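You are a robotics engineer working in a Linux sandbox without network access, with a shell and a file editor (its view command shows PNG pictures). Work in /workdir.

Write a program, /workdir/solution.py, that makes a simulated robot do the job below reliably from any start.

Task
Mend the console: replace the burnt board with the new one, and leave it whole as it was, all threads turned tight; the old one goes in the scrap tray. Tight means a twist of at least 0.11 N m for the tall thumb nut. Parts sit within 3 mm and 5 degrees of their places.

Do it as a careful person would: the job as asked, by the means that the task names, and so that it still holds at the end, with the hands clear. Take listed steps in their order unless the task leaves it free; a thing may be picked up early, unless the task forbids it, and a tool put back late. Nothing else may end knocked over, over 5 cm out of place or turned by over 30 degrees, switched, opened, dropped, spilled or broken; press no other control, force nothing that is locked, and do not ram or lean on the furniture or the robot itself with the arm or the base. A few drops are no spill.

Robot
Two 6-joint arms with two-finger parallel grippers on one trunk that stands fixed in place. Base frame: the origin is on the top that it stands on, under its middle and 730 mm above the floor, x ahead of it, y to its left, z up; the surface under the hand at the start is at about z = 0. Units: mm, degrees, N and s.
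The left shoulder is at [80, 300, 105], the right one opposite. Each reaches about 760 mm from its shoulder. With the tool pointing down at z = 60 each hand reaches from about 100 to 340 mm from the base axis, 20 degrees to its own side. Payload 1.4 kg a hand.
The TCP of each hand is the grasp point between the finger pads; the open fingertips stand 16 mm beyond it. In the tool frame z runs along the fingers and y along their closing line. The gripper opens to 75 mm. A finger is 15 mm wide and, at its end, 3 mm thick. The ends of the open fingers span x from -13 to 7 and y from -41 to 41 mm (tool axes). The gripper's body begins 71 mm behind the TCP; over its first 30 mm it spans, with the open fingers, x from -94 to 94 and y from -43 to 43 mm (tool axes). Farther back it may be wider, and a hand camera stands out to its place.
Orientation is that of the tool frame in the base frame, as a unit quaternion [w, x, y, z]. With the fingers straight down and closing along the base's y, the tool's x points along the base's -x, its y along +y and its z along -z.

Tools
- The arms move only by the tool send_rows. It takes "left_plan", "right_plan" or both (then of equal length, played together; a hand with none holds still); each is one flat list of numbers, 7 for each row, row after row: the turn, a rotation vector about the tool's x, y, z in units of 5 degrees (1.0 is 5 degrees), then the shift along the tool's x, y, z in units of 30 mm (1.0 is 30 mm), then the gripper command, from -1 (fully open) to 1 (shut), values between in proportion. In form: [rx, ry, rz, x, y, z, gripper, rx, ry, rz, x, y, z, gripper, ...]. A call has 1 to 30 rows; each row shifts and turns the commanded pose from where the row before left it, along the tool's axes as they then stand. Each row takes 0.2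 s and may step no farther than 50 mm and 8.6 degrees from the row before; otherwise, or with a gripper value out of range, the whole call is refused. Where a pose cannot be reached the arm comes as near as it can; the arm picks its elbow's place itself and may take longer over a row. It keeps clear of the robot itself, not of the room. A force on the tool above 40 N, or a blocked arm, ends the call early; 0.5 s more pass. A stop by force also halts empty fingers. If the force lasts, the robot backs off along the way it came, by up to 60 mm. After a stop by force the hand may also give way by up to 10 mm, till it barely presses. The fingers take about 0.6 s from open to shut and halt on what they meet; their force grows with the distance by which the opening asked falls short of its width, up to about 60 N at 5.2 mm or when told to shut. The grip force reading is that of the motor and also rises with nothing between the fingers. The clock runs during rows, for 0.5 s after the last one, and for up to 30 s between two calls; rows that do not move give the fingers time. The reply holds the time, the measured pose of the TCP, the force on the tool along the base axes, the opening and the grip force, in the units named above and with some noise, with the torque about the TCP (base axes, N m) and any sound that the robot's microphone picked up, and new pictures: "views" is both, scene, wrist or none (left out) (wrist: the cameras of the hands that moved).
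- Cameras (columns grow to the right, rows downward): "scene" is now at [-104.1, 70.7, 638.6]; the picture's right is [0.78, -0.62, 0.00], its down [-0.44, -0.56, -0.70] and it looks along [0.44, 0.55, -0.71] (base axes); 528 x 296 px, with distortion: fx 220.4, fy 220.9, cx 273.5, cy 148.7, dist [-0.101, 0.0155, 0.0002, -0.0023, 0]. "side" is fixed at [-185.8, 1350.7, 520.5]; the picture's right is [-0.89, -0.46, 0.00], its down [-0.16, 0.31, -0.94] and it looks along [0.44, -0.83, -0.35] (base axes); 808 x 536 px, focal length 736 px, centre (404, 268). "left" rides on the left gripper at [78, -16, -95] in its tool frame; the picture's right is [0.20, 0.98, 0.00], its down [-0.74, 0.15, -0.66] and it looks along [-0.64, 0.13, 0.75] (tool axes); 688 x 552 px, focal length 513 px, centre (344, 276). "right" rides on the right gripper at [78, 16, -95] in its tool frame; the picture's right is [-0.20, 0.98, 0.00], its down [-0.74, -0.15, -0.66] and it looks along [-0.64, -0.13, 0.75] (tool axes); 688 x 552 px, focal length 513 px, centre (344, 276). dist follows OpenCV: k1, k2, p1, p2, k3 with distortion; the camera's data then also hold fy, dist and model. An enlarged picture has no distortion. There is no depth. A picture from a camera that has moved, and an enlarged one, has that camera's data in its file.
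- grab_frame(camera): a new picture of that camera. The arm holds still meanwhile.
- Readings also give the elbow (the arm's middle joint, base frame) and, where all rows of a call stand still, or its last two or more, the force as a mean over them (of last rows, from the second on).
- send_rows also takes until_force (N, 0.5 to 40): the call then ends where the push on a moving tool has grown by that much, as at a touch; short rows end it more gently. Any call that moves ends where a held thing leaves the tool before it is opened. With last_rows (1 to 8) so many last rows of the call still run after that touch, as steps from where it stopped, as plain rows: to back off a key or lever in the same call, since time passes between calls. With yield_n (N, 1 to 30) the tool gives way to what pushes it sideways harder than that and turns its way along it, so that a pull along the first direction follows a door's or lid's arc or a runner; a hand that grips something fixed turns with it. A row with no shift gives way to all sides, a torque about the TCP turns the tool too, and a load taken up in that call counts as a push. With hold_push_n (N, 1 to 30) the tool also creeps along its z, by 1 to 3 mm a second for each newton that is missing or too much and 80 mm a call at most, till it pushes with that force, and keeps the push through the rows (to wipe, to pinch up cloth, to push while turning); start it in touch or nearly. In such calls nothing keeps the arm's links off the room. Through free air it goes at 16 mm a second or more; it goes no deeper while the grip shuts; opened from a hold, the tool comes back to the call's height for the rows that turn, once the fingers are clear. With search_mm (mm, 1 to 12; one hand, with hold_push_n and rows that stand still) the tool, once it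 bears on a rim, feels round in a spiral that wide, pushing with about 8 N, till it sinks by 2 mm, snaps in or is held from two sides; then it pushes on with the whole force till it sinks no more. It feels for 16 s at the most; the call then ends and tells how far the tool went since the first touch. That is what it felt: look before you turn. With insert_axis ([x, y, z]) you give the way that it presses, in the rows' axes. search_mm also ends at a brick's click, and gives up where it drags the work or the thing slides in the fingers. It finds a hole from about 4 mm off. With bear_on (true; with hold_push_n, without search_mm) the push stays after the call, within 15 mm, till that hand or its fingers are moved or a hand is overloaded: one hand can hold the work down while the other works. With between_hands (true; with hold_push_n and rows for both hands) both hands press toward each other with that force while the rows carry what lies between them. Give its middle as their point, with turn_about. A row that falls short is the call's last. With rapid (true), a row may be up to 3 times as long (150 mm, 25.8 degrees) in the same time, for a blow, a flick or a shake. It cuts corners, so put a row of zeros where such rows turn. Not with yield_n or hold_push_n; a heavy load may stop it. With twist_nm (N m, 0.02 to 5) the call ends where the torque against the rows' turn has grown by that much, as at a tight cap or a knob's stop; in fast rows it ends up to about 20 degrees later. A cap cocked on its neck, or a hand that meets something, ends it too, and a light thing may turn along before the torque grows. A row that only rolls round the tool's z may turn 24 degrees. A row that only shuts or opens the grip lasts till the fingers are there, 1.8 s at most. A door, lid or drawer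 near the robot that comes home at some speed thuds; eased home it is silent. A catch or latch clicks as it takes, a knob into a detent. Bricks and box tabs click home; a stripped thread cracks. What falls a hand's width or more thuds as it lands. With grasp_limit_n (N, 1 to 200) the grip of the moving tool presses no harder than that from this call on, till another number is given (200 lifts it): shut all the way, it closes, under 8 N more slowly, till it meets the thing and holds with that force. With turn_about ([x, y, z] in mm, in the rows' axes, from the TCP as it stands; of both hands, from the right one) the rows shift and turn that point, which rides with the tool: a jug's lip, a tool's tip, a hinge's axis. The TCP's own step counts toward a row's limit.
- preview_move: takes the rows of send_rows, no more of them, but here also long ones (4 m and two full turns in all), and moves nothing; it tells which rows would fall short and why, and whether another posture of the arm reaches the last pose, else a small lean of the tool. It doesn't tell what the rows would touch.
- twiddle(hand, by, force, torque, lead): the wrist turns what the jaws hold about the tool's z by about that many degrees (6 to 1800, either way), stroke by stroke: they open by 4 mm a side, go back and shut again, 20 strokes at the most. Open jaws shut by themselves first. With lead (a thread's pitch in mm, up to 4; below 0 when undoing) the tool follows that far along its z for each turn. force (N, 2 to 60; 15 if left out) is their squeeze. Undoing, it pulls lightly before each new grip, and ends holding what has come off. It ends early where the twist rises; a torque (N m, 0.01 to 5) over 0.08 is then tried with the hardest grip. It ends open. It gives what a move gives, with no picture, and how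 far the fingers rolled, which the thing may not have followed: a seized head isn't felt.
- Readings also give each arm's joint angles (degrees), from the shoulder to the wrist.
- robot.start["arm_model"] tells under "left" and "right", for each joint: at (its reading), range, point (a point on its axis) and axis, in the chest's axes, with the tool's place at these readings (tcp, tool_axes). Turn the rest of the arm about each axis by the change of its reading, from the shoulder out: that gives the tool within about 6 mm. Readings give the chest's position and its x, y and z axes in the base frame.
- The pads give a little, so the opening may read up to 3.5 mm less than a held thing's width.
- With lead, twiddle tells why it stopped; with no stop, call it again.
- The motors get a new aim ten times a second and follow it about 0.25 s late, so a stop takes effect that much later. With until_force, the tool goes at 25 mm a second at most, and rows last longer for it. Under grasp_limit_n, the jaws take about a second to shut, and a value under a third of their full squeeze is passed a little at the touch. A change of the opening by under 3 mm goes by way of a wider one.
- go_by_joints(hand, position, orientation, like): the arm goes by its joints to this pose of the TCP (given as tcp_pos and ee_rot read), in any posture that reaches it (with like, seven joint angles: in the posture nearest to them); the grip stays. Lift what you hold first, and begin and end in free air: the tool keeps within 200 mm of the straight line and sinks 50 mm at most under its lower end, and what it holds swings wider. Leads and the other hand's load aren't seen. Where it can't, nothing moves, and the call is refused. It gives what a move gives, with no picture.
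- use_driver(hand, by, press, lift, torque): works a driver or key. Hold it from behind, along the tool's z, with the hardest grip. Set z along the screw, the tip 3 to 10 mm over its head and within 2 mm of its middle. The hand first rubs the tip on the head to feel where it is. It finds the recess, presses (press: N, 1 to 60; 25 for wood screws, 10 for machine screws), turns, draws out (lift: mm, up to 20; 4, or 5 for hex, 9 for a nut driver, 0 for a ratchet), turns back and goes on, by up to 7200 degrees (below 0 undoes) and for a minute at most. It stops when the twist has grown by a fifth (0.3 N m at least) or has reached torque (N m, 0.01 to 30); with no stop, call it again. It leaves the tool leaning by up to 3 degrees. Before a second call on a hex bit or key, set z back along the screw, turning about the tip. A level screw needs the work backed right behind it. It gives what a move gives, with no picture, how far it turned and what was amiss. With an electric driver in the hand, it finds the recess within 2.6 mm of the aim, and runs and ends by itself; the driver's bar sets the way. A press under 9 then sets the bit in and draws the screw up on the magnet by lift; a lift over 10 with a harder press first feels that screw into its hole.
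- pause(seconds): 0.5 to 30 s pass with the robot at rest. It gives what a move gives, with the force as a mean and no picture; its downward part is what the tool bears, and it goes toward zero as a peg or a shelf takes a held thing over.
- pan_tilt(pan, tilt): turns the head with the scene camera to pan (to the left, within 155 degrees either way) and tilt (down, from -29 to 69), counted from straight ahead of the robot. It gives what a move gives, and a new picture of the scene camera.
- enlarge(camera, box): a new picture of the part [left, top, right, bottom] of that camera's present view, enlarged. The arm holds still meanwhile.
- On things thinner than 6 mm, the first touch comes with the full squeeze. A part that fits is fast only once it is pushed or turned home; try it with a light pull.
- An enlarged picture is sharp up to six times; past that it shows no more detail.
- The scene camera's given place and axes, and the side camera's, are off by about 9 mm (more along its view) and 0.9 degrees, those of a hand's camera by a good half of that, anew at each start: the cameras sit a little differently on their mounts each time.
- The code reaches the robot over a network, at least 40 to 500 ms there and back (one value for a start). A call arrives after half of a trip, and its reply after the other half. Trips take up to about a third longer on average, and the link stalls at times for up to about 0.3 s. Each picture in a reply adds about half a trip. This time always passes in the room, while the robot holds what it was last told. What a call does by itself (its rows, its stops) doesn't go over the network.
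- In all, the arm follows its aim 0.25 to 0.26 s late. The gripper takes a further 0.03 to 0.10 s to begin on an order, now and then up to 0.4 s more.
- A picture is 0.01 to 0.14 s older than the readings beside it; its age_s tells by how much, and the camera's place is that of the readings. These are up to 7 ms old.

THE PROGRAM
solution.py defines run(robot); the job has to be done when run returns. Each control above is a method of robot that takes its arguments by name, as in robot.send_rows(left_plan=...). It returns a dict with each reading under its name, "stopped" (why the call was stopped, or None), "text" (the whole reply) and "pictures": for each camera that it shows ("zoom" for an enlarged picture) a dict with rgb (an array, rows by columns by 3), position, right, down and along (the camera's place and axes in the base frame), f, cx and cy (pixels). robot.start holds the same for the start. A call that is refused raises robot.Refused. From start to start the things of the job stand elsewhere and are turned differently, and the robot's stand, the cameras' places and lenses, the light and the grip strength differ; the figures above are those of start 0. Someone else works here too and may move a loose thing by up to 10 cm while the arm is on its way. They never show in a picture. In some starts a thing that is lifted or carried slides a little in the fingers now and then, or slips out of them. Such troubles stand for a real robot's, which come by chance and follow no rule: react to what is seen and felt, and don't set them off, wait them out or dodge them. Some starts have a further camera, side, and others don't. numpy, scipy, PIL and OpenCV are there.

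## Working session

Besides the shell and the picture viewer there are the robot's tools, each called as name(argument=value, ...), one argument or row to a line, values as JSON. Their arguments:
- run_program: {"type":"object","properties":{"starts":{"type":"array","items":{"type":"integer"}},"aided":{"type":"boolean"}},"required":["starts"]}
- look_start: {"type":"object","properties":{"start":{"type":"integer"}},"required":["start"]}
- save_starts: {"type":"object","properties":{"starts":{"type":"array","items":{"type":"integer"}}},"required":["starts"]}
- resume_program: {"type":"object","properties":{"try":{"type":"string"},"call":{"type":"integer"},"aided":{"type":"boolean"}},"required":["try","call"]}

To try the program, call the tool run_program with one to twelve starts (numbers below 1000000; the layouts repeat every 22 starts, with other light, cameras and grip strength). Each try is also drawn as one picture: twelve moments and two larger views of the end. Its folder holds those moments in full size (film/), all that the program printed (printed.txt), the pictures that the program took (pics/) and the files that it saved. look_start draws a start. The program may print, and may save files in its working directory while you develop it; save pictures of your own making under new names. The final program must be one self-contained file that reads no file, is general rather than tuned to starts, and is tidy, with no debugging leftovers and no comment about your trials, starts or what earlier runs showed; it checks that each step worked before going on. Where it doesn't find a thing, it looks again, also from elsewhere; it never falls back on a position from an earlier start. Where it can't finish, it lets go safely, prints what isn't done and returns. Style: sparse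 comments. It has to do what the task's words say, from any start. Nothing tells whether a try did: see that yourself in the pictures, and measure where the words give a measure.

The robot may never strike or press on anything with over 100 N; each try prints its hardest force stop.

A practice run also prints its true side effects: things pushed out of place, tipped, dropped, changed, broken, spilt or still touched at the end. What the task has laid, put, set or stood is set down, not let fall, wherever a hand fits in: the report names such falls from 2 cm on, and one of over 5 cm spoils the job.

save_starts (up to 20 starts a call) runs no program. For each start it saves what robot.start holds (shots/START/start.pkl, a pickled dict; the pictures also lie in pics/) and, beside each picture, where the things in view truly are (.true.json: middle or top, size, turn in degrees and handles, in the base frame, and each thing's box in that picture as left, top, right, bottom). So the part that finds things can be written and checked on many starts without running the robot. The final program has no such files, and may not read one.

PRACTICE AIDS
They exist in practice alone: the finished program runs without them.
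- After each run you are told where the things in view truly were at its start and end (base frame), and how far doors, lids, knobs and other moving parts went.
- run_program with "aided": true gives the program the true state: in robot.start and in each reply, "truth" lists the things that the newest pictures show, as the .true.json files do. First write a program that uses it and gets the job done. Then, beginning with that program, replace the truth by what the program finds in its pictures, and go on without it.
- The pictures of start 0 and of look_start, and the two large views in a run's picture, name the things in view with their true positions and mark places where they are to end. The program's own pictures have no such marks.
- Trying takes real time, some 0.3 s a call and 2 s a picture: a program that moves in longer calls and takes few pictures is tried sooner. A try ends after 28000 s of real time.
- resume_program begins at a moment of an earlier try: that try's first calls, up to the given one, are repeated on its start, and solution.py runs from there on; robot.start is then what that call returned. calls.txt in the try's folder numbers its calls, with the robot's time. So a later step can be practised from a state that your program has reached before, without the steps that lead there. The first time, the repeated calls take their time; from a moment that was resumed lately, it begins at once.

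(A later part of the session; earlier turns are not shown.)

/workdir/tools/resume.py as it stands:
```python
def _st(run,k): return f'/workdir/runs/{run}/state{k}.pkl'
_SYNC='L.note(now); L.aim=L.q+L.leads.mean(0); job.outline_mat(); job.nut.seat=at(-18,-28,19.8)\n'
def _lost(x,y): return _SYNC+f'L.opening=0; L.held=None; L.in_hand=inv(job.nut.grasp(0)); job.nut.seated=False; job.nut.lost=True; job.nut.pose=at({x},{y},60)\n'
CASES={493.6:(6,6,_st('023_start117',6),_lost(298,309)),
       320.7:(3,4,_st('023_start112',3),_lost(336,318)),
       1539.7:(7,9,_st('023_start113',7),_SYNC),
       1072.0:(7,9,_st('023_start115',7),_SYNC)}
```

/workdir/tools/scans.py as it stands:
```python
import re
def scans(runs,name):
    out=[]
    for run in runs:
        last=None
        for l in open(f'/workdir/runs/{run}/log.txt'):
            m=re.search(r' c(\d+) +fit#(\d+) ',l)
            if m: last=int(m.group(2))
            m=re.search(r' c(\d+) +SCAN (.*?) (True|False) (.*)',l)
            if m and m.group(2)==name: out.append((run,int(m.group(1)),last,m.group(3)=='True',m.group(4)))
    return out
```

```bash
cd /workdir && cat src/10_solids.py src/20_view.py
```

```text
# Shapes and colours

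# Red, green, blue; the least and the most light that it is seen in; the white that its sheen may add
COLOURS = {
    'mat': (72, 95, 117, 0.2, 1.25, 0), 'wood': (195, 160, 115, 0.25, 1.25, 0), 'green': (42, 110, 60, 0.1, 1.25, 40),
    'red': (165, 48, 41, 0.15, 1.25, 35), 'cream': (225, 210, 185, 0.25, 1.25, 0), 'orange': (235, 122, 69, 0.4, 1.25, 0),
    'yellow': (243, 200, 36, 0.12, 1.1, 45), 'amber': (170, 128, 34, 0.12, 2.4, 42), 'dark': (58, 56, 55, 0.1, 1.25, 0),
    'blue': (35, 45, 105, 0.3, 1.25, 0), 'navy': (40, 42, 66, 0.4, 1.25, 0), 'grey': (110, 104, 98, 0.55, 1.25, 0),
    'brown': (70, 48, 28, 0.25, 1.25, 0), 'ochre': (190, 125, 55, 0.25, 1.25, 0),
}
NAMES = list(COLOURS)
TO_FEATURES = np.array([[0.15, 0.15, 0.15], [0.707, 0, -0.707], [-0.408, 0.816, -0.408]], np.float32)
FEATURE_STEPS = np.arange(0.8, 2.55, 0.05), np.arange(-1.2, 2.4, 0.03), np.arange(-1.1, 1.2, 0.03)


def features(rgb):
    """A damped log brightness and two log colour ratios."""
    return np.log(np.asarray(rgb, np.float32) + 6) @ TO_FEATURES.T


def likeness_table():
    """How like each colour each point of a grid over the features is."""
    grid, costs = np.float32(lattice(*FEATURE_STEPS)), []
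    for *rgb, least, most, sheen in COLOURS.values():
        light, white = lattice(np.geomspace(least, most, 9), np.unique(np.linspace(-0.6, 1, 7) * sheen)).T[..., None]
        shades = features(np.minimum(light * (rgb + white), 255))
        costs.append(((shades ** 2).sum(1)[:, None] - 2 * shades @ grid.T).min(0) + (grid ** 2).sum(1))
    return np.exp((0.75 * np.min(costs, 0) - costs) / 0.025)


PALETTE = features([c[:3] for c in COLOURS.values()])
LIKENESS = likeness_table()


class Solid:
    """A convex body between two rings of corners; edged: whether its edges show in a picture."""

    def __init__(self, low, high, colour, edged=True):
        corners = np.r_[low, high]
        self.planes = np.unique(ConvexHull(corners).equations.round(6), axis=0)
        self.middle = corners.mean(0)
        self.radius = norm(corners - self.middle, axis=1).max()
        self.colour, self.corners, self.edged = NAMES.index(colour), corners, edged
        self.edges = [*zip(high, np.roll(high, 1, 0))]
        if norm(high[0] - low[0]) > 0.5:
            self.edges += [*zip(low, high), *zip(low, np.roll(low, 1, 0))]


def ring(x0, x1, y0, y1, z, r=0.0):
    if not r:
        return np.array([[x1, y1, z], [x0, y1, z], [x0, y0, z], [x1, y0, z]], float)
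    centres = ring(x0 + r, x1 - r, y0 + r, y1 - r, z)
    angles = np.radians(np.arange(4)[:, None] * 90 + np.linspace(0, 90, 5 if r > 4 else 3))
    return (centres[:, None] + r * np.stack([np.cos(angles), np.sin(angles), 0 * angles], 2)).reshape(-1, 3)


def circle(x, y, r, z):
    angles = np.radians(np.arange(0, 360, 15 if r > 3 else 30))
    r *= 1.006 if r > 3 else 1.023
    return np.c_[x + r * np.cos(angles), y + r * np.sin(angles), 0 * angles + z]


def box(x0, x1, y0, y1, z0, z1, colour, r=0.0, edged=True):
    return Solid(ring(x0, x1, y0, y1, z0, r), ring(x0, x1, y0, y1, z1, r), colour, edged)


def disc(x, y, r, z0, z1, colour, edged=True):
    return Solid(circle(x, y, r, z0), circle(x, y, r, z1), colour, edged)


class Shape:
    """Solids, the first of which gives the main colour, with points along their edges; period: the turn after which it looks alike."""

    def __init__(self, solids, spacing=2.0, period=360):
        self.solids, self.period = solids, period
        self.corners = np.concatenate([s.corners for s in solids])
        self.middle = (self.corners.min(0) + self.corners.max(0)) / 2
        samples = []
        for index, solid in enumerate(solids):
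            for a, b in solid.edges:
                length = norm(b - a)
                if length > 0.05:
                    n = max(1, round(length / spacing))
                    along = (np.arange(n)[:, None] + 0.5) / n
                    samples.append(np.c_[a + along * (b - a), np.tile([*(b - a) / length, index, solid.edged], (n, 1))])
        samples = np.concatenate(samples)
        self.wire, samples = samples[:, :3], samples[samples[:, 7] > 0]
        self.points, self.tangents, self.owners = samples[:, :3], samples[:, 3:6], samples[:, 6].astype(int)


def cast(rays, placed):
    """First hits of unit rays from the camera on (shape, pose in the camera) pairs."""
    n = len(rays)
    depth, normal = np.full(n, 1e6), np.zeros((n, 3))
    colour, item, owner = np.full((3, n), -1)
    for number, (shape, pose) in enumerate(placed):
        eye, ways = inv(pose)[:3, 3], rays @ pose[:3, :3]
        for index, solid in enumerate(shape.solids):
            offset = solid.middle - eye
            near = np.flatnonzero((ways @ offset) ** 2 > offset @ offset - solid.radius ** 2)
            if not len(near):
                continue
            slope = ways[near] @ solid.planes[:, :3].T + 1e-12
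            reach = -(solid.planes[:, :3] @ eye + solid.planes[:, 3]) / slope
            entries = np.where(slope < 0, reach, -1e9)
            entry = entries.max(1)
            hit = (entry < np.where(slope > 0, reach, 1e9).min(1)) & (entry > 0) & (entry < depth[near])
            near = near[hit]
            depth[near], colour[near], item[near], owner[near] = entry[hit], solid.colour, number, index
            normal[near] = solid.planes[entries[hit].argmax(1), :3] @ pose[:3, :3].T
    return depth, normal, colour, item, owner


# Seeing

def camera_pose(picture):
    T = np.eye(4)
    T[:3, :3] = Rotation.from_matrix(np.c_[picture['right'], picture['down'], picture['along']]).as_matrix()
    T[:3, 3] = picture['position']
    return T


class View:
    """One picture, white-balanced on the mat, with the camera's pose in the base frame."""

    def __init__(self, picture, pose=None):
        self.rgb, self.f = picture['rgb'], picture['f']
        self.centre = np.array([picture['cx'], picture['cy']]) - 0.5
        self.size = np.array(self.rgb.shape[1::-1])
        self.pose = camera_pose(picture) if pose is None else pose
        self.features = cv2.GaussianBlur(features(self.rgb), (0, 0), 0.9)
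        self.light = cv2.GaussianBlur(np.float32(self.rgb / 255) ** 2.2, (0, 0), 0.7)
        self.hidden = np.zeros(self.rgb.shape[:2], bool)
        self.likeness = self.classify()
        self.ground = np.argmax([self.blurred(name, 25) for name in NAMES[:4]], 0).ravel()

    def classify(self):
        flat = self.features.reshape(-1, 3)
        mat = flat[(flat[:, 0] > 1.75) & (flat[:, 1] < -0.1) & (abs(flat[:, 2] - 0.03) < 0.12)]
        tint = np.median(mat, 0) - PALETTE[0] if len(mat) > 0.02 * len(flat) else np.array([0, 0.05, 0])
        index = [np.rint((f - steps[0]) / (steps[1] - steps[0])).astype(int) for f, steps in zip((flat - tint * [0, 1, 1]).T, FEATURE_STEPS)]
        return LIKENESS[:, np.ravel_multi_index(index, [len(steps) for steps in FEATURE_STEPS], mode='clip')]

    def blurred(self, name, width):
        return cv2.blur(self.likeness[NAMES.index(name)].reshape(self.hidden.shape), (width, width))

    def hide(self, shape, pose, margin=4):
        cover = np.zeros(self.hidden.shape, np.uint8)
        for solid in shape.solids:
            outline = np.clip(self.project(apply(pose, solid.corners)), -9000, 9000).astype(np.int32)
            cv2.fillConvexPoly(cover, cv2.convexHull(outline), 1)
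        self.hidden = self.hidden | (cv2.dilate(cover, np.ones((2 * margin + 1,) * 2)) > 0)

    def project(self, points):
        return points[..., :2] / np.maximum(points[..., 2:], 1) * self.f + self.centre

    def rays(self, pixels):
        rays = np.c_[(pixels - self.centre) / self.f, np.ones(len(pixels))]
        return rays / norm(rays, axis=1)[:, None]

    def on_level(self, pixels, z):
        ways = self.rays(pixels) @ self.pose[:3, :3].T
        return self.pose[:3, 3] + ways * (z - self.pose[2, 3]) / np.minimum(ways[:, 2:], -0.01)

    def place(self, pixels):
        """Flat pixel numbers, and whether the picture shows the room there."""
        x, y = pixels[..., 0] + 0.5, pixels[..., 1] + 0.5
        inside = (x > 2) & (x < self.size[0] - 2) & (y > 2) & (y < self.size[1] - 2)
        number = (y.astype(int) * self.size[0] + x.astype(int)) * inside
        return number, inside & ~self.hidden.ravel()[number]

    def shows(self, pixels):
        return self.place(pixels)[1]


class Probes:
    """Points on and around the first placed shape, in its frame, with the colours expected there."""

    def __init__(self, view, placed, most=40):
        shape, pose = placed[0]
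        pixels = np.clip(view.project(apply(pose, shape.corners)), -60, view.size + 60)
        low, high = pixels.min(0), pixels.max(0)
        cell = max(np.sqrt(np.prod(high - low)) / 26, 0.7)
        xs, ys = (np.arange(a - 3.3 * cell, b + 3.3 * cell, cell) for a, b in zip(low, high))
        rays = view.rays(lattice(xs, ys))
        depth, _, colour, item, _ = cast(rays, placed)
        away, (i, j) = distance_transform_edt((item != 0).reshape(len(xs), -1), return_indices=True)
        depth = np.where(item < 0, depth[(i * len(ys) + j).ravel()], depth)
        index, weights = [], []
        for kind in np.unique(colour):
            group = np.flatnonzero((colour == kind) & (away.ravel() < 3.1))
            if len(group):
                index.append(group[np.linspace(0, len(group) - 1, min(most, len(group))).astype(int)])
                weights.append(np.full(len(index[-1]), len(group) ** 0.6 / len(index[-1])))
        index, weights = np.concatenate(index), np.concatenate(weights)
        self.view, self.weights = view, weights / weights.sum()
        self.points = apply(inv(pose), rays[index] * np.minimum(depth[index], 3000)[:, None])
        self.around = colour[index] < 0
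        self.colours = np.where(self.around, shape.solids[0].colour, colour[index])

    def score(self, points):
        """From 0 to 1 for each set of the points, given in the camera; unseen ones count as 0.4."""
        number, shown = self.view.place(self.view.project(points))
        like = self.view.likeness[self.colours, number]
        return np.where(shown, np.where(self.around, 1 - like, like), 0.4) @ self.weights


def resemblance(view, placed):
    probes = Probes(view, placed)
    return probes.score(apply(placed[0][1], probes.points))


def glint(view, shape, pose):
    """How much the brightest streak on a shape stands out from the rest of its colour."""
    number, shown = view.place(view.project(apply(pose, 0.8 * shape.wire + 0.2 * shape.middle)))
    number = number[shown & (view.likeness[shape.solids[0].colour, number] > 0.5)]
    return np.ptp(np.percentile(view.features[..., 0].ravel()[number], [80, 99])) if len(number) > 50 else 0


def along_with(placed, pose):
    change = pose @ inv(placed[0][1])
    return [(shape, change @ old) for shape, old in placed]


def sweep(view, placed, reach, count=4):
    """The best few poses within reach (mm) of the given one, at its height and tilt."""
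    shape, pose = placed[0]
    flat = inv(view.pose) @ at(*apply(view.pose @ pose, shape.middle))
    size = np.ptp(shape.corners[:, :2], axis=0).mean()
    step = size / 11
    shifts = lattice(*[np.arange(-(reach // step), reach // step + 1) * step] * 2, [0.0])
    middles = view.project(apply(flat, shifts))
    number, shown = view.place(middles)
    width = int(size * view.f / flat[2, 3]) + 1
    likely = view.blurred(NAMES[shape.solids[0].colour], width).ravel()[number] > 0.12
    shifts = shifts[np.where(shown, likely, ((middles > -width / 2) & (middles < view.size + width / 2)).all(1))]
    if not len(shifts):
        return []
    yaws = 15 * (np.arange(np.ceil(shape.period / 15)) - shape.period // 30)
    moves = (shifts @ flat[:3, :3].T)[:, None].astype(np.float32)
    scores = []
    for yaw in yaws:
        turned = flat @ at(yaw=yaw) @ inv(flat) @ pose
        probes = Probes(view, along_with(placed, turned), 16)
        scores.append(probes.score(apply(turned, probes.points).astype(np.float32) + moves))
    scores, found = np.array(scores), []
    for _ in range(count):
        i, j = np.unravel_index(scores.argmax(), scores.shape)
        if scores[i, j] > 0.42:
            found.append(flat @ at(*shifts[j], yaws[i]) @ inv(flat) @ pose)
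        scores[np.ix_(abs(wrap(yaws - yaws[i])) < 50, norm(shifts - shifts[j], axis=1) < 0.4 * size)] = 0
    return found


def fit_colours(view, placed, spread):
    """Improves the first shape's pose by sampling; spread says how far it may be off, along its own axes."""
    random, start = np.random.default_rng(0), placed[0][1]
    mean, variance = np.zeros(6), np.eye(6)
    for _ in range(2):
        probes = Probes(view, along_with(placed, start @ twist(mean * spread)))
        for _ in range(5):
            trials = random.multivariate_normal(mean, variance, 300)
            moves = trials * spread
            points = probes.points @ Rotation.from_rotvec(-np.radians(moves[:, 3:])).as_matrix() + moves[:, None, :3]
            scores = probes.score(apply(start, points))
            best = np.argsort(0.004 * (trials ** 2).sum(1) - scores)[:30]
            mean, variance = trials[best].mean(0), 1.3 * np.cov(trials[best].T) + 0.1 * variance
    return start @ twist(mean * spread), scores[best].mean()


def visible_edges(view, placed):
    """The first shape's edge points that the view should show, each with the colour step across it."""
    shape, pose = placed[0]
    points = apply(pose, shape.points)
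    pixels = view.project(points)
    ahead = view.project(points + 0.1 * shape.tangents @ pose[:3, :3].T) - pixels
    keep = np.flatnonzero(view.shows(pixels) & (norm(ahead, axis=1) > 1e-4))
    across = (ahead[keep] / norm(ahead[keep], axis=1)[:, None])[:, ::-1] * [1, -1]
    sides = np.r_[pixels[keep] + 1.5 * across, pixels[keep] - 1.5 * across]
    depth, normal, colour, item, owner = (a.reshape(2, len(keep), *a.shape[1:]) for a in cast(view.rays(sides), placed))
    colour = np.where(item < 0, view.ground[view.place(pixels[keep])[0]], colour)
    beyond = depth - norm(points[keep], axis=1)
    own = ((item == 0) & (owner == shape.owners[keep]) & (abs(beyond) < 3)).any(0) & (beyond > -3).all(0)
    up = np.where(item < 0, 1, normal @ view.pose[2, :3])
    shaded = PALETTE[colour] + np.log(0.5 + 0.5 * np.clip(up, 0, 1))[..., None] * [0.45, 0, 0]
    crease = (colour[0] == colour[1]) & ((normal[0] * normal[1]).sum(1) < 0.5) & (colour[0] != NAMES.index('dark'))
    good = own & ((colour[0] != colour[1]) | crease)
    step = np.where(crease[:, None], 0, shaded[0] - shaded[1])
    return keep[good], across[good], step[good]


def sample(image, pixels):
    x, y = pixels.reshape(len(pixels), -1, 2).astype(np.float32).transpose(2, 0, 1)
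    return cv2.remap(image, x, y, cv2.INTER_LINEAR, borderMode=cv2.BORDER_REPLICATE).reshape(*pixels.shape[:-1], 3)


def find_edges(view, pixels, across, step, reach):
    """The three strongest fitting edges along each normal: offsets (px) and strengths."""
    offsets = np.arange(-reach - 2, reach + 3)
    line = pixels[:, None] + offsets[:, None] * across[:, None]
    profile = sample(view.features, line)
    slope = profile[:, 2:] - profile[:, :-2]
    size = norm(step, axis=1)[:, None]
    coloured = np.einsum('nsc,nc->ns', slope, step) / np.maximum(size, 0.3) ** 2
    score = np.where(size > 0, coloured, abs(slope[..., 0]) / 0.4)
    left, mid, right = score[:, :-2], score[:, 1:-1], score[:, 2:]
    peaks = np.where((mid > left) & (mid >= right) & (mid > 0.07) & view.shows(line[:, 2:-2]), mid, 0)
    best = np.argsort(-peaks, 1)[:, :3]
    found, window = offsets[2:-2][best], np.arange(-3, 4)
    for _ in range(2):  # blur moves an edge unless it is measured in linear light
        light = sample(view.light, pixels[:, None, None] + (found[..., None] + window)[..., None] * across[:, None, None])
        rise = np.einsum('nksc,nkc->nks', np.diff(light, axis=2), light[:, :, -2] - light[:, :, 1]).clip(0) ** 2
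        found = found + rise @ (window[1:] - 0.5) / (rise.sum(2) + 1e-20)
    return found, np.minimum(np.take_along_axis(peaks, best, 1), 0.35) / 0.35


def pixel_jacobian(view, pose, points):
    """Pixels per mm and degree of a small motion in the points' own frame."""
    x, y, z = apply(pose, points).T
    lens = np.array([[z ** 0, 0 * z, -x / z], [0 * z, z ** 0, -y / z]]).transpose(2, 0, 1)
    shift = view.f / z[:, None, None] * lens @ pose[:3, :3]
    return np.concatenate([shift, np.radians(np.cross(points[:, None], shift))], 2)


def fit_edges(view, placed, spread, expected=None, reaches=(12, 6, 3)):
    """Sharpens the first shape's pose; gives it with the share of its edges that were met, in the worst direction."""
    shape, pose = placed[0]
    expected = pose if expected is None else expected
    stiffness = np.diag(1 / np.square(spread, dtype=float))
    for reach in reaches:
        index, across, step = visible_edges(view, along_with(placed, pose))
        if len(index) < 12:
            return pose, 0.0
        points = shape.points[index]
        origin = view.project(apply(pose, points))
        offsets, strengths = find_edges(view, origin, across, step, reach)
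        for scale in np.geomspace(0.6 * reach, max(0.8, 0.2 * reach), 6):
            misses = offsets - ((view.project(apply(pose, points)) - origin) * across).sum(1)[:, None]
            weights = strengths / (1 + (misses / scale) ** 2) ** 2
            pick = np.arange(len(index)), weights.argmax(1)
            miss, weight = misses[pick], weights[pick] * 0.3 / scale
            J = np.einsum('nk,nkj->nj', across, pixel_jacobian(view, pose, points))
            pull = J.T * weight @ miss - stiffness @ untwist(inv(expected) @ pose)
            pose = pose @ twist(np.linalg.solve(J.T * weight @ J + stiffness, pull))
    met = (abs(miss) < 1.3) & (strengths[pick] > 0)
    flat = J[:, :2] / (norm(J[:, :3], axis=1)[:, None] + 1e-6)
    shares = eigvalsh(flat[met].T @ flat[met], flat.T @ flat + np.eye(2))
    return pose, shares.min()


def locate(view, placed, spread, reach=0, least=0.5, tries=None):
    """The first shape's pose near the given one, or within reach of it and turned any way; None if it isn't there."""
    guess = placed[0][1]

    def starts():
        yield guess, guess
        rough = fit_colours(view, placed, spread)[0]
        yield rough, guess
        for far in sweep(view, placed, reach) if reach else []:
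            yield fit_colours(view, along_with(placed, far), spread)[0], far
        for way in np.radians(np.arange(0, 720, 45)):
            yield rough @ at(*spread[:2] * [np.cos(way), np.sin(way)] * (1 + way // 6.28)), guess

    best, best_share = None, least
    for count, (start, expected) in enumerate(islice(starts(), tries)):
        pose, share = fit_edges(view, along_with(placed, start), spread, expected)
        if share > best_share:
            if resemblance(view, along_with(placed, pose)) > 0.45:
                best, best_share = pose, share
        if count and best_share > 0.75:
            break
    return best, best_share


def locate_colours(view, placed, spread, reach):
    """Poses that suit the first shape's colours, near the given one or within reach of it, with their scores; the best first."""
    starts = [placed[0][1], *(sweep(view, placed, reach, 5) if reach else [])]
    return sorted((fit_colours(view, along_with(placed, start), spread) for start in starts), key=itemgetter(1), reverse=True)


def locate_tray(view, guess):
    """The pose whose outline takes in most red and least else, even if little of it shows."""
    span = np.arange(-220, 221, 5.0)
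    cells = lattice(span, span, [0.0])
    number, shown = view.place(view.project(apply(inv(view.pose), cells + guess[:3, 3] + [0, 0, 11])))
    red = (shown * (2 * view.blurred('red', 5).ravel()[number] - 1)).reshape(len(span), -1)
    best, best_score = None, 70
    for turn in range(-90, 90, 6):
        outline = np.float64((abs(apply(at(yaw=-yaw_of(guess) - turn), cells)[:, :2]) < [66, 51]).all(1))
        scores = cv2.filter2D(red, -1, outline.reshape(red.shape), borderType=cv2.BORDER_CONSTANT).ravel()
        scores -= 0.15 * norm(cells, axis=1) + 0.15 * abs(turn)
        if scores.max() > best_score:
            best, best_score = inv(view.pose) @ at(*cells[scores.argmax()]) @ guess @ at(yaw=turn), scores.max()
    return best


def locate_fingers(view, fingers, nominal):
    """The tool's pose in its own camera, from a picture of the open fingers."""
    index, across, step = visible_edges(view, [(fingers, nominal)])
    light = cv2.GaussianBlur(view.features[..., 0], (0, 0), 2.5)
    slope = np.dstack([cv2.Sobel(light, -1, 1, 0), cv2.Sobel(light, -1, 0, 1)]) / 8
    shifts = lattice(np.arange(-12, 12.1, 0.8), np.arange(-12, 12.1, 0.8), np.arange(-21, 21.1, 1.5))
    pixels = view.project(apply(nominal, fingers.points[index]) + shifts[:, None])
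    x, y = np.clip(pixels, 0, view.size - 1).round().astype(int).T
    scores = np.clip((slope[y, x] * (across * np.sign(step[:, :1]))[:, None]).sum(2), -0.005, 0.015).mean(0)
    return fit_edges(view, [(fingers, at(*shifts[scores.argmax()]) @ nominal)], [5, 5, 5, 0.35, 0.35, 0.35], reaches=(10, 6, 3, 2))
```

```bash
cd /workdir && export OMP_NUM_THREADS=1; cat tools/offline.py; grep -n "STEP\|HELD\|TROUBLE\| grip (0" runs/025_start133/log.txt | awk '/STEP 8/{f=1} f' | cut -c1-200 | head -40; grep -n "STEP\|HELD\|TROUBLE\| grip (0" runs/025_start133/log.txt | head -20 | cut -c1-200
```

```text
exec(open('/workdir/tools/dev.py').read())
import re,time
from scans import scans
class FakeRobot:
    class Refused(Exception): pass
    def preview_move(s,**k): return {'text':''}
def job_at(run,call):
    """The job as it stood at the start of the step in which this call fell"""
    step=[int(m.group(2)) for l in open(f'/workdir/runs/{run}/log.txt') for m in [re.search(r' c(\d+) STEP (\d+)',l)] if m and int(m.group(1))<call][-1]
    arms,th,rest,_,st=pickle.load(open(f'/workdir/runs/{run}/state{step}.pkl','rb')); r=FakeRobot(); r.start=st; job=Repair(r); rest.pop('random',0); job.__dict__.update(rest)
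    for t in job.things: t.__dict__.update({k:v for k,v in th[t.name].items() if k not in('angle','lean')})
    for a in (job.left,job.right): a.__dict__.update(arms[a.hand]); a.held=None
    return job
def stand(job,view):
    L=job.left; L.bend=np.zeros(3); L.reading=view.pose@inv(L.mount); L.look=lambda:view
def rescan(run,c,k,name):
    job=job_at(run,c); v,d=case(run,k); stand(job,v); t=next(t for t in job.things if t.name==name)
    t.pose=level(v.pose@d['placed'][0][1]); t.pose[2,3]=6; t.seated=False; t.lost=t.askew=True
    return job,t,v,job.scan(job.left,t)
691: 956.2 c503 STEP 8 put the cartridge in
715: 980.8 c523    grip (0, 40) 13.4 [259.  369.5  67.5 -76.7  -3.1   2. ]
725: 988.8 c527   HELD off [-0.4 -1.  66.5  0.   0.4 -0.3] inhand [ 0.8  0.  -0.6 -0.   0.3 -0. ]
735: 991.3 c529   HELD off [ 6.2 -0.3 63.6 -1.  -2.4 -0.5] inhand [-2.2  0.4  2.7  0.8 -2.  -0.9]
744: 994.5 c531   HELD off [ 0.4 -1.1 50.4 -0.6 -0.6  0.2] inhand [-2.2  0.4  2.7  0.9 -2.1 -0.9]
749: 997.2 c533   HELD off [-0.3  1.7 48.6  0.1 -0.3 -0. ] inhand [-2.2  0.4  2.8  0.8 -2.1 -0.8]
758: 998.9 c535   HELD off [-1.2  0.3 49.5  0.2  0.3  0.1] inhand [-2.2  0.4  2.7  0.8 -2.1 -0.9]
763:1001.4 c537   HELD off [ 0.6 -1.  48.8 -0.1 -0.  -0. ] inhand [-2.2  0.3  2.7  0.7 -2.1 -0.9]
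772:1003.1 c539   HELD off [ 0.5  1.2 50.5  0.2  0.1 -0.2] inhand [-2.4  0.4  2.9  0.7 -2.2 -0.8]
777:1006.1 c541   HELD off [-1.9  0.5 48.8  0.1  0.4 -0.1] inhand [-2.2  0.4  2.8  0.8 -2.1 -0.9]
791:1026.5 c548   HELD off [-4.1  1.  63.4  0.4  0.7 -0.2] inhand [-2.2  0.4  2.8  0.8 -2.1 -0.9]
801:1031.9 c550   HELD off [ 25.4 -52.7  54.1  -1.6  -2.5 -50.2] inhand [-2.2  0.4  2.8  0.8 -2.1 -0.9]
810:1037.7 c552   HELD off [29.9 -9.5 52.7 -0.7 -1.9 23.1] inhand [-2.2  0.4  2.8  0.8 -2.1 -0.9]
819:1046.4 c554   HELD off [ -18.6  -50.5   53.    -2.    -0.7 -124.5] inhand [-2.2  0.4  2.8  0.8 -2.1 -0.9]
835:1081.6 c567   HELD off [ 19.4 -51.   54.9  -1.5  -1.3 -53.1] inhand [-2.2  0.4  2.8  0.8 -2.1 -0.9]
844:1087.9 c569   HELD off [30.3 -9.1 52.5 -0.6 -2.2 19.2] inhand [-2.2  0.4  2.8  0.8 -2.1 -0.9]
853:1096.8 c571   HELD off [ -20.9  -50.9   53.5   -2.4   -0.7 -126.1] inhand [-2.2  0.4  2.8  0.8 -2.1 -0.9]
869:1129.6 c583   HELD off [ 14.5 -52.4  48.6  -1.8  -1.7 -66.1] inhand [-2.2  0.4  2.8  0.8 -2.1 -0.9]
878:1135.2 c585   HELD off [ 33.4 -19.9  53.6  -1.   -2.2   7. ] inhand [-2.2  0.4  2.8  0.8 -2.1 -0.9]
887:1143.1 c587   HELD off [ -28.2  -46.4   53.8   -2.9   -0.4 -138.8] inhand [-2.2  0.4  2.8  0.8 -2.1 -0.9]
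890:1143.1 c587 TROUBLE the hand does not find the top shell ['insert_cartridge', 'insert', 'find', '<genexpr>', 'sighted', 'hunt']
900:1149.6 c589   HELD off [ 185.2  -54.8   22.     0.5    1.2 -138.9] inhand [-2.2  0.4  2.8  0.8 -2.1 -0.9]
912:1158.5 c594   HELD off [ 262.  -107.6   25.6    0.    -0.1 -139.8] inhand [-2.2  0.4  2.8  0.8 -2.1 -0.9]
924:1166.8 c599   HELD off [ 309.1 -159.8    8.8   -5.4   -0.4 -138.8] inhand [-2.2  0.4  2.8  0.8 -2.1 -0.9]
929:1172.6 c602 TROUBLE there is no clear place for the cartridge ['_run_module_as_main', '_run_code', '<module>', 'regroup', 'put_aside']
939:1176.2 c604   HELD off [ 412.6  -70.2    8.6   -3.5   -1.8 -138.4] inhand [-2.2  0.4  2.8  0.8 -2.1 -0.9]
951:1185.0 c609   HELD off [ 362.9  -11.7   13.2   -0.3   -0.4 -138.3] inhand [-2.2  0.4  2.8  0.8 -2.1 -0.9]
963:1193.0 c614   HELD off [ 304.5   34.4   18.3   -0.5   -0.4 -139.1] inhand [-2.2  0.4  2.8  0.8 -2.1 -0.9]
968:1198.6 c617 TROUBLE there is no clear place for the cartridge ['_run_module_as_main', '_run_code', '<module>', 'regroup', 'put_aside']
978:1203.7 c619   HELD off [254.5 127.5  13.2   0.3  -0.2 -41.3] inhand [-2.2  0.4  2.8  0.8 -2.1 -0.9]
991:1217.2 c625   HELD off [-37.2 123.   -1.4  -0.4  -0.6  22.1] inhand [-2.2  0.4  2.8  0.8 -2.1 -0.9]
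1000:1226.4 c632 STEP 8 put the cartridge in
1079:1291.9 c690 TROUBLE the fingers do not get hold of the cartridge ['_run_module_as_main', '_run_code', '<module>', 'insert_cartridge', 'fetch', 'grab']
1081:1291.9 c690 STEP 8 put the cartridge in
1155:1350.7 c743 TROUBLE the fingers do not get hold of the cartridge ['_run_module_as_main', '_run_code', '<module>', 'insert_cartridge', 'fetch', 'grab']
1157:1350.7 c743 STEP 8 put the cartridge in
1231:1409.3 c796 TROUBLE the fingers do not get hold of the cartridge ['_run_module_as_main', '_run_code', '<module>', 'insert_cartridge', 'fetch', 'grab']
1:   0.0 c0 STEP 0 find the parts
17:  32.1 c18 STEP 1 take the cartridge out
25:  44.1 c24    grip (0, 40) 13.4 [369.  277.4  85.4  47.1  -0.2  -0.1]
38:  54.0 c29   HELD off [176.1 106.    7.7  -0.3   0.2  -0.2] inhand [ 0.7  0.  -0.7 -0.  -0.1 -0. ]
50:  66.0 c34   HELD off [ -12.6 -180.4   12.9    1.2    0.6   59.7] inhand [ 0.7  0.  -0.7 -0.  -0.1 -0. ]
86: 114.7 c58 STEP 2 take the top shell off
98: 128.5 c68    grip (0, 200) 31.5 [367.6 277.1  67.2  46.9   0.4  -0.2]
106: 136.0 c72   HELD off [232.3 -18.5   1.3  -0.1  -0.2   0.4] inhand [ 0.5 -0.1  0.6 -0.1  0.2  0.2]
117: 147.3 c81 STEP 3 undo the thumb nut
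125: 162.1 c87    grip (0, 30) 18.5 [342.7 327.6  47.8 -96.3  -0.5  -0. ]
135: 181.6 c96    grip (0, 30) 18.9 [342.7 324.9  47.7 -97.   -0.1   0.1]
145: 201.0 c105    grip (0, 30) 17.7 [342.1 325.3  46.9 -97.1   0.    0.1]
155: 220.5 c114    grip (0, 30) 18.9 [342.  325.4  46.6 -96.9  -0.3   0.1]
165: 239.8 c123    grip (0, 30) 17.7 [342.  325.1  46.8 -96.9   0.3  -0.1]
175: 259.5 c132    grip (0, 30) 18.9 [341.5 325.1  47.5 -97.1  -0.1  -0. ]
186: 280.2 c142    grip (0, 30) 17.7 [341.8 325.2  48.4 -96.9  -0.1   0. ]
199: 303.5 c154    grip (0, 30) 18.9 [341.4 325.8  47.6 -96.5  -0.1  -0. ]
209: 322.8 c163    grip (0, 30) 17.7 [341.  325.3  47.3 -96.8  -0.3  -0. ]
219: 342.5 c172    grip (0, 30) 18.9 [341.2 325.9  48.1 -97.   -0.1  -0. ]
229: 361.9 c181    grip (0, 30) 17.7 [340.6 325.6  45.9 -97.1   0.3   0. ]
```

```bash
cd /workdir && cat tools/hooks.py tools/build.sh
```

```text
# ---- dev hooks
import pickle, sys, os, traceback
np.set_printoptions(precision=1, suppress=True, linewidth=220)
CASES={}; CALLS=[0]; NOW=[0.0]; LOG=[]; SHOT=[0]
def say(*a): print(f'{NOW[0]:6.1f} c{CALLS[0]}',*a,file=open('log.txt','a'))
class Spy:
    def __init__(s,robot): s.__dict__['r']=robot
    def __getattr__(s,k):
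        f=getattr(s.r,k)
        if k in('start','Refused'): return f
        def g(**kw):
            try: r=f(**kw)
            except Exception as e: say('EXC',k,e); raise
            CALLS[0]+=1; NOW[0]=r.get('t',NOW[0])
            if r.get('truth') and r.get('pictures'):
                say('      truth',*[f"{t['name'].split()[-1][:5]}{np.array(t['centre']).round(1).tolist()}{t.get('yaw',0):.0f}" for t in r['truth'] if 'centre' in t and t['name'].split()[-1] in('nut','base','board')])
            odd={a:v for a,v in r.items() if not(a.startswith(('left_','right_','chest','head','left joints','right joints','stopped in')) or a in('t','text','truth','pictures')) and v}
            if odd: say('  !',k,odd)
            return r
        return g
def wrapm(cls,name,show):
    f=getattr(cls,name)
    def g(self,*a,**k):
        r=f(self,*a,**k); show(self,r,*a,**k); return r
    setattr(cls,name,g)
def P(T): return None if T is None else np.r_[T[:3,3],yaw_of(T)]
def TP(T): return np.r_[T[:3,3],yaw_of(T@DOWN),(T@DOWN)[:2,2]*57.3]
_follow=Arm.follow
def follow(self,path,**k):
    r=_follow(self,path,**k); e=gap_between(self.fk(path[-1]),self.reading)
    LOG.append(dict(t=NOW[0],call=CALLS[0],aim=self.aim.copy(),q=self.q.copy(),goal=path[-1],force=self.force,torque=self.torque,gap=self.gap,tool=self.tool,leads=self.leads.copy()))
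    say('    mv',sys._getframe(1).f_code.co_name,len(path),TP(self.tool),'err',e,'F',self.force,'M',self.torque,'gap',self.gap)
    return r
Arm.follow=follow
wrapm(Arm,'grip',lambda s,r,*a,**k:say('   grip',a,s.gap,TP(s.tool)))
wrapm(Arm,'touch',lambda s,r,*a,**k:say('   touch',r))
wrapm(Arm,'calibrate',lambda s,r:say(' mount',untwist(inv(twist(np.array(MOUNTS[s.hand])))@s.mount)))
def draw(view,placed,tag):
    im=(255*(view.rgb/255.)**.7).astype(np.uint8).copy(); shape,pose=placed[0]
    idx,ac,st=visible_edges(view,placed)
    if len(idx):
        px=view.project(apply(pose,shape.points[idx])); o,w=find_edges(view,px,ac,st,3); ok=((abs(o)<1.3)&(w>0)).any(1)
        for p,k in zip(px,ok): cv2.circle(im,tuple(np.round(p*8).astype(int).tolist()),7,(0,255,0) if k else (255,0,255),-1,cv2.LINE_AA,3)
    cv2.putText(im,tag,(5,im.shape[0]-10),0,.7,(255,255,0),2); os.makedirs('fit',exist_ok=True)
    cv2.imwrite(f'fit/{SHOT[0]:03d}.jpg',im[:,:,::-1]); SHOT[0]+=1
JOB=[None]
def nm(shape): return next((t.name for t in JOB[0].things if t.shape is shape),next((f'thumb nut@{a}' for a,l in ((0,'upright'),(77,'on its side'),(180,'on its head')) if nut_shape(l) is shape),'?'))
_locate=locate
def locate(view,placed,spread,reach=0,least=.5,tries=None):
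    pose,share=_locate(view,placed,spread,reach,least,tries)
    if tries and pose is None and getattr(view,'kept',0): return pose,share
    return keep(view,placed,spread,reach,pose,share)
_toppled=Bench.fit_toppled
Bench.fit_toppled=lambda s,view,placed,reach:keep(view,placed,None,reach,*_toppled(s,view,placed,reach))
def keep(view,placed,spread,reach,pose,share):
    n=nm(placed[0][0]); view.kept=1
    say(f'  fit#{SHOT[0]}',n,'NONE' if pose is None else f'{share:.2f} {untwist(inv(placed[0][1])@pose)}')
    os.makedirs('fit',exist_ok=True)
    pickle.dump(dict(jpg=cv2.imencode('.png',view.rgb)[1],f=view.f,centre=view.centre,pose=view.pose,hidden=np.packbits(view.hidden),placed=[(nm(s),p) for s,p in placed],spread=spread,reach=reach,found=pose,share=share,call=CALLS[0]),open(f'fit/{SHOT[0]:03d}.pkl','wb'))
    draw(view,placed if pose is None else along_with(placed,pose),f'{SHOT[0]} c{CALLS[0]} {n} '+('NONE' if pose is None else f'{share:.2f}'))
    return pose,share
def _spot(s,r,view,thing):
    say('  spot',thing.name,P(r[0]),round(r[1],2))
wrapm(Bench,'spot_in',_spot)
wrapm(Bench,'scan',lambda s,r,arm,t:say('  SCAN',t.name,r,f'tilt {tilt_of(t.pose):.0f} dir {leaning_of(t.pose):.0f}',t.middle))
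wrapm(Bench,'see',lambda s,r,arm,thing,*a,**k:say('  see',thing.name,P(thing.pose),f'tilt {tilt_of(thing.pose):.0f}'*bool(thing.askew),None if r is None else round(r,1),'bend',arm.bend[:2]))
wrapm(Bench,'see_held',lambda s,r,arm,*a:say('  HELD off',untwist(inv(s.seat_of(arm.held))@arm.tool@arm.in_hand),'inhand',untwist(inv(arm.in_hand@arm.held.grasp(180*(arm.in_hand[1,1]<0))))))
def _tr(self,*a): Exception.__init__(self,*a); say('TROUBLE',*a,[f.name for f in traceback.extract_stack()[-12:-1] if f.name not in('g','follow','attempt','run')])
Trouble.__init__=_tr
for _n in('hunt','recover','regroup','bring','give_up','search','put_aside','insert','regrip','feel_in'):
    def _pre(n=_n):
        f=getattr(Repair,n)
        def g(self,*a,**k):
            say(' >',n,*[getattr(x,'name',getattr(x,'hand','')) for x in a]); return f(self,*a,**k)
        setattr(Repair,n,g)
    _pre()
wrapm(Bench,'misfit',lambda s,r,arm,t,*a:say('  MISFIT',t.name,r))
wrapm(Bench,'free_spot',lambda s,r,thing,*a:say(' spot for',thing.name,P(r)))
wrapm(Handler,'pinch',lambda s,r,arm,t:say('  PINCH',t.name,r and (TP(t.pose@r.grasp),f'w {r.width:.1f} theta {tilt_of(r.grasp@DOWN):.0f} room {s.clearance(t.pose@r.grasp,t,r.width):.1f}',apply(r.grasp,[0,0,10]))))
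wrapm(Handler,'clear_place',lambda s,r,arm:say('  PLACE',arm.held.name,P(r),f'tilt {tilt_of(r):.0f} lean {tilt_of(r@inv(arm.in_hand)@DOWN):.0f}'))
wrapm(Handler,'clasp',lambda s,r,arm,t,h:h.proper and r or say('  CLASP',t.name,r,h.proper,round(h.width,1)))
DROP=[]; STEPNO=[-1]; RNG=[None]; _travel=Bench.travel
def travel(self,arm,goal):
    if RNG[0] is None: RNG[0]=np.random.default_rng(int(abs(self.robot.start['left_tcp_pos'][0]*1e4+self.robot.start['right_tcp_pos'][1]*10)))
    if not(arm.held and STEPNO[0] in DROP and norm(gap_between(arm.tool,goal)[:2])>40): return _travel(self,arm,goal)
    DROP.remove(STEPNO[0]); play=arm.play
    def spoilt(aims,**k):
        del arm.play; aims=list(aims); n=min(int(RNG[0].uniform(.1,1)*len(aims))+2,30,len(aims)); rows=[]
        for i,aim in enumerate(aims[:n]):
            if i==n-2: arm.opening=min(arm.gap+8,75)
            rows.append(arm.row(arm.aim,aim)); arm.aim=aim
        say('INJECTED drop',arm.held.name,n,len(aims)); arm.note(self.robot.send_rows(**arm.plan(rows),views='none')); arm.go.__self__.opening=0
        arm.play([arm.aim]*3)
    arm.play=spoilt; return _travel(self,arm,goal)
Bench.travel=travel
_steps=Repair.steps
def steps(self):
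    JOB[0]=self; out=[('regroup',self.regroup)] if PATCH else []
    for k,(name,f) in enumerate(_steps(self)):
        def g(k=k,name=name,f=f):
            say('STEP',k,name); STEPNO[0]=k; save(self,k)
            try: f()
            finally: pickle.dump(LOG,open('log.pkl','wb'))
        if FIRST<=k<=LAST: out.append((name,g))
    return out
Repair.steps=steps
def save(job,k):
    arms={a.hand:{x:(v.name if isinstance(v,Thing) else v) for x,v in a.__dict__.items() if x!='robot'} for a in (job.left,job.right)}
    th={t.name:{x:v for x,v in t.__dict__.items() if x in('pose','seated','spot','seat','lost','askew')} for t in job.things}
    rest={x:v for x,v in job.__dict__.items() if not isinstance(v,(Arm,Thing,Spy)) and x!='things'}
    pickle.dump((arms,th,rest,CALLS[0],{x:job.robot.start[x] for x in job.robot.start if x!='truth'}),open(f'state{k}.pkl','wb'))
_run=run
def run(robot):
    global FIRST,LAST,STATE,PATCH
    spy=Spy(robot)
    if CASES and robot.start['t']>1:
        FIRST,LAST,STATE,PATCH=CASES[min(CASES,key=lambda t:abs(t-robot.start['t']))]
    if STATE:
        arms,th,rest,CALLS[0],st=pickle.load(open(STATE,'rb')); spy.__dict__['start']=st; _init=Repair.__init__
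        def init(job,r):
            _init(job,r); job.__dict__.update(rest)
            for t in job.things: t.__dict__.update(th[t.name])
            for a in (job.left,job.right):
                a.__dict__.update(arms[a.hand]); a.held=next((t for t in job.things if t.name==a.held),None)
            exec(PATCH,dict(globals(),job=job,now=robot.start,L=job.left))
        Repair.__init__=init
    try: _run(spy)
    except Exception: say('CRASH',traceback.format_exc()); raise
    say('END')
#!/bin/bash
# build.sh final | dev [first last]   (resumed runs pick their state from tools/resume.py by time)
cd /workdir; cat src/*.py > solution.py
if [ "$1" != final ]; then cat tools/hooks.py tools/resume.py >> solution.py; echo "FIRST,LAST,STATE,PATCH=${2:-0},${3:-99},'',''" >> solution.py; fi
python3 -m py_compile solution.py
```

```bash
cd /workdir && export OMP_NUM_THREADS=1; cat tools/heldcrop.py; sed -n 715,760p runs/025_start133/log.txt | cut -c1-190; python3 tools/heldcrop.py 3 025_133:527 025_133:529 025_133:531
```

```text
import sys,re
exec(open('/workdir/tools/dev.py').read())
ims=[]
for a in sys.argv[2:]:
    run,c=a.split(':'); run=run.replace('_','_start')
    ks=[int(m.group(1)) for l in open(f'/workdir/runs/{run}/log.txt') for m in [re.search(rf' c{c} +fit#(\d+) thumb',l)] if m]
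    cs=[case(run,k) for k in ks]; v,d=max(cs,key=lambda c:c[1]['share']*(c[1]['found'] is not None)); S=d['placed'][0][0]; P=d['found'] if d['found'] is not None else d['placed'][0][1]
    u=v.project(apply(cs[0][1]['placed'][0][1],S.middle[None]))[0].astype(int); im=overlay(v,S,P,s=2)[2*u[1]-180:2*u[1]+180,2*u[0]-180:2*u[0]+180].copy()
    cv2.putText(im,f"{a} {d['share']:.2f}",(5,350),0,.7,(255,255,0),2); ims.append(im)
grid(ims,int(sys.argv[1]))
 980.8 c523    grip (0, 40) 13.4 [259.  369.5  67.5 -76.7  -3.1   2. ]
 982.0 c524     mv go 3 [257.6 368.8  74.6 -76.7  -2.7   2.2] err [-1.4 -0.7 -0.9 -0.2  0.5 -0. ] F [ 0.  -0.6 -1.3] M 0.03 gap 13.4
 983.0 c525     mv go 2 [257.8 369.   78.8 -76.6  -2.6   2.1] err [-1.2 -0.5 -0.7 -0.1  0.6  0.1] F [-0.2 -0.9 -1.8] M -0.01 gap 13.4
 983.0 c525  > insert 
 988.8 c526     mv go 25 [365.1 278.1 151.8  48.1  -0.1  -0.1] err [-0.8  0.7  0.5  0.3 -0.3 -0.3] F [-3.2  0.7 -2.2] M -0.03 gap 13.4
 988.8 c527   fit#153 cartridge NONE
 988.8 c527   fit#154 cartridge NONE
 988.8 c527   fit#155 cartridge NONE
 988.8 c527   fit#156 cartridge NONE
 988.8 c527   fit#157 cartridge NONE
 988.8 c527   HELD off [-0.4 -1.  66.5  0.   0.4 -0.3] inhand [ 0.8  0.  -0.6 -0.   0.3 -0. ]
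 988.8 c527   fit#158 top shell 0.88 [-0.2  1.6  0.1  0.3  0.3 -0.1]
 988.8 c527   see top shell [ 349.   293.    29.9 -131.7] 1.1 bend [ 1.2 -1. ]
 988.8 c527  > feel_in 
 991.3 c528     mv go 1 [366.3 275.7 145.6  48.7   0.4   0.1] err [-0.1 -0.7  0.1  0.1  0.2  0.4] F [0.  0.8 0.3] M 0.0 gap 13.4
 991.3 c529   fit#159 cartridge NONE
 991.3 c529   fit#160 cartridge 0.54 [ 6.  -0.5  3.   0.2 -3.3 -0.1]
 991.3 c529   fit#161 cartridge NONE
 991.3 c529   fit#162 cartridge NONE
 991.3 c529   fit#163 cartridge 0.69 [ 5.6 -0.6 -2.5 -0.8 -2.3 -0.9]
 991.3 c529   HELD off [ 6.2 -0.3 63.6 -1.  -2.4 -0.5] inhand [-2.2  0.4  2.7  0.8 -2.  -0.9]
 991.3 c529   fit#164 top shell 0.89 [ 1.  -0.1  0.   0.  -0.2  0.1]
 991.3 c529   see top shell [ 348.4  292.6   29.9 -131.6] 0.7 bend [ 1.4 -1.1]
 994.5 c530     mv go 3 [367.4 279.  132.6  49.4  -1.2  -1. ] err [-0.1  0.5 -3.6 -0.1  0.8  0.2] F [ 3.7 -0.9  0.9] M -0.04 gap 13.4
 994.5 c531   fit#165 cartridge 0.66 [ 0.1 -0.6  0.  -0.9 -0.  -0.8]
 994.5 c531   fit#166 cartridge 0.55 [ 1.7 -0.4  0.2  0.3 -1.8  0.3]
 994.5 c531   fit#167 cartridge 0.57 [ 1.6 -0.4  3.8  0.5 -3.2 -0.8]
 994.5 c531   fit#168 cartridge NONE
 994.5 c531   fit#169 cartridge 0.70 [ 0.1 -0.5 -5.8 -0.8 -0.1 -0.8]
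 994.5 c531   HELD off [ 0.4 -1.1 50.4 -0.6 -0.6  0.2] inhand [-2.2  0.4  2.7  0.9 -2.1 -0.9]
 994.5 c531   fit#170 top shell 0.88 [-1.2 -1.6  0.3 -0.2  0.1  0.4]
 994.5 c531   see top shell [ 348.2  294.3   30.1 -131.3] 1.7 bend [ 1.2 -1.2]
 997.2 c532     mv go 1 [369.  279.8 130.9  49.5  -1.9  -0.8] err [ 1.6 -0.5 -1.5 -0.2  0.1 -0.1] F [ 2.5 -0.6  0.7] M -0.03 gap 13.4
 997.2 c533   fit#171 cartridge 0.68 [ 0.1 -0.6  0.1 -0.8 -0.1 -0.8]
 997.2 c533   HELD off [-0.3  1.7 48.6  0.1 -0.3 -0. ] inhand [-2.2  0.4  2.8  0.8 -2.1 -0.8]
 997.2 c533   fit#172 top shell 0.92 [-1.   0.9 -0.6  0.2  0.2  0. ]
 997.2 c533   see top shell [ 349.   294.5   29.6 -131.3] 0.9 bend [ 1.2 -0.9]
 998.9 c534     mv go 1 [368.8 281.1 131.3  49.7  -2.3  -1.2] err [ 0.6  0.5  0.5  0.1 -0.4  0.1] F [3.4 0.4 0.1] M -0.02 gap 13.4
 998.9 c535   fit#173 cartridge 0.63 [-0.1 -0.6 -0.  -0.8  0.  -0.9]
 998.9 c535   fit#174 cartridge NONE
 998.9 c535   fit#175 cartridge NONE
 998.9 c535   fit#176 cartridge NONE
 998.9 c535   fit#177 cartridge 0.65 [ 0.5 -0.2 -2.1 -0.8  0.8  0.1]
 998.9 c535   HELD off [-1.2  0.3 49.5  0.2  0.3  0.1] inhand [-2.2  0.4  2.7  0.8 -2.1 -0.9]
 998.9 c535   fit#178 top shell 0.88 [-0. -0. -0.  0.  0. -0.]
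 998.9 c535   see top shell [ 348.9  294.5   29.6 -131.3] 0.1 bend [ 1.2 -0.8]Traceback (most recent call last):
  File "/workdir/tools/heldcrop.py", line 7, in <module>
    cs=[case(run,k) for k in ks]; v,d=max(cs,key=lambda c:c[1]['share']*(c[1]['found'] is not None)); S=d['placed'][0][0]; P=d['found'] if d['found'] is not None else d['placed'][0][1]
                                      ~~~^^^^^^^^^^^^^^^^^^^^^^^^^^^^^^^^^^^^^^^^^^^^^^^^^^^^^^^^^^^
ValueError: max() iterable argument is empty
```

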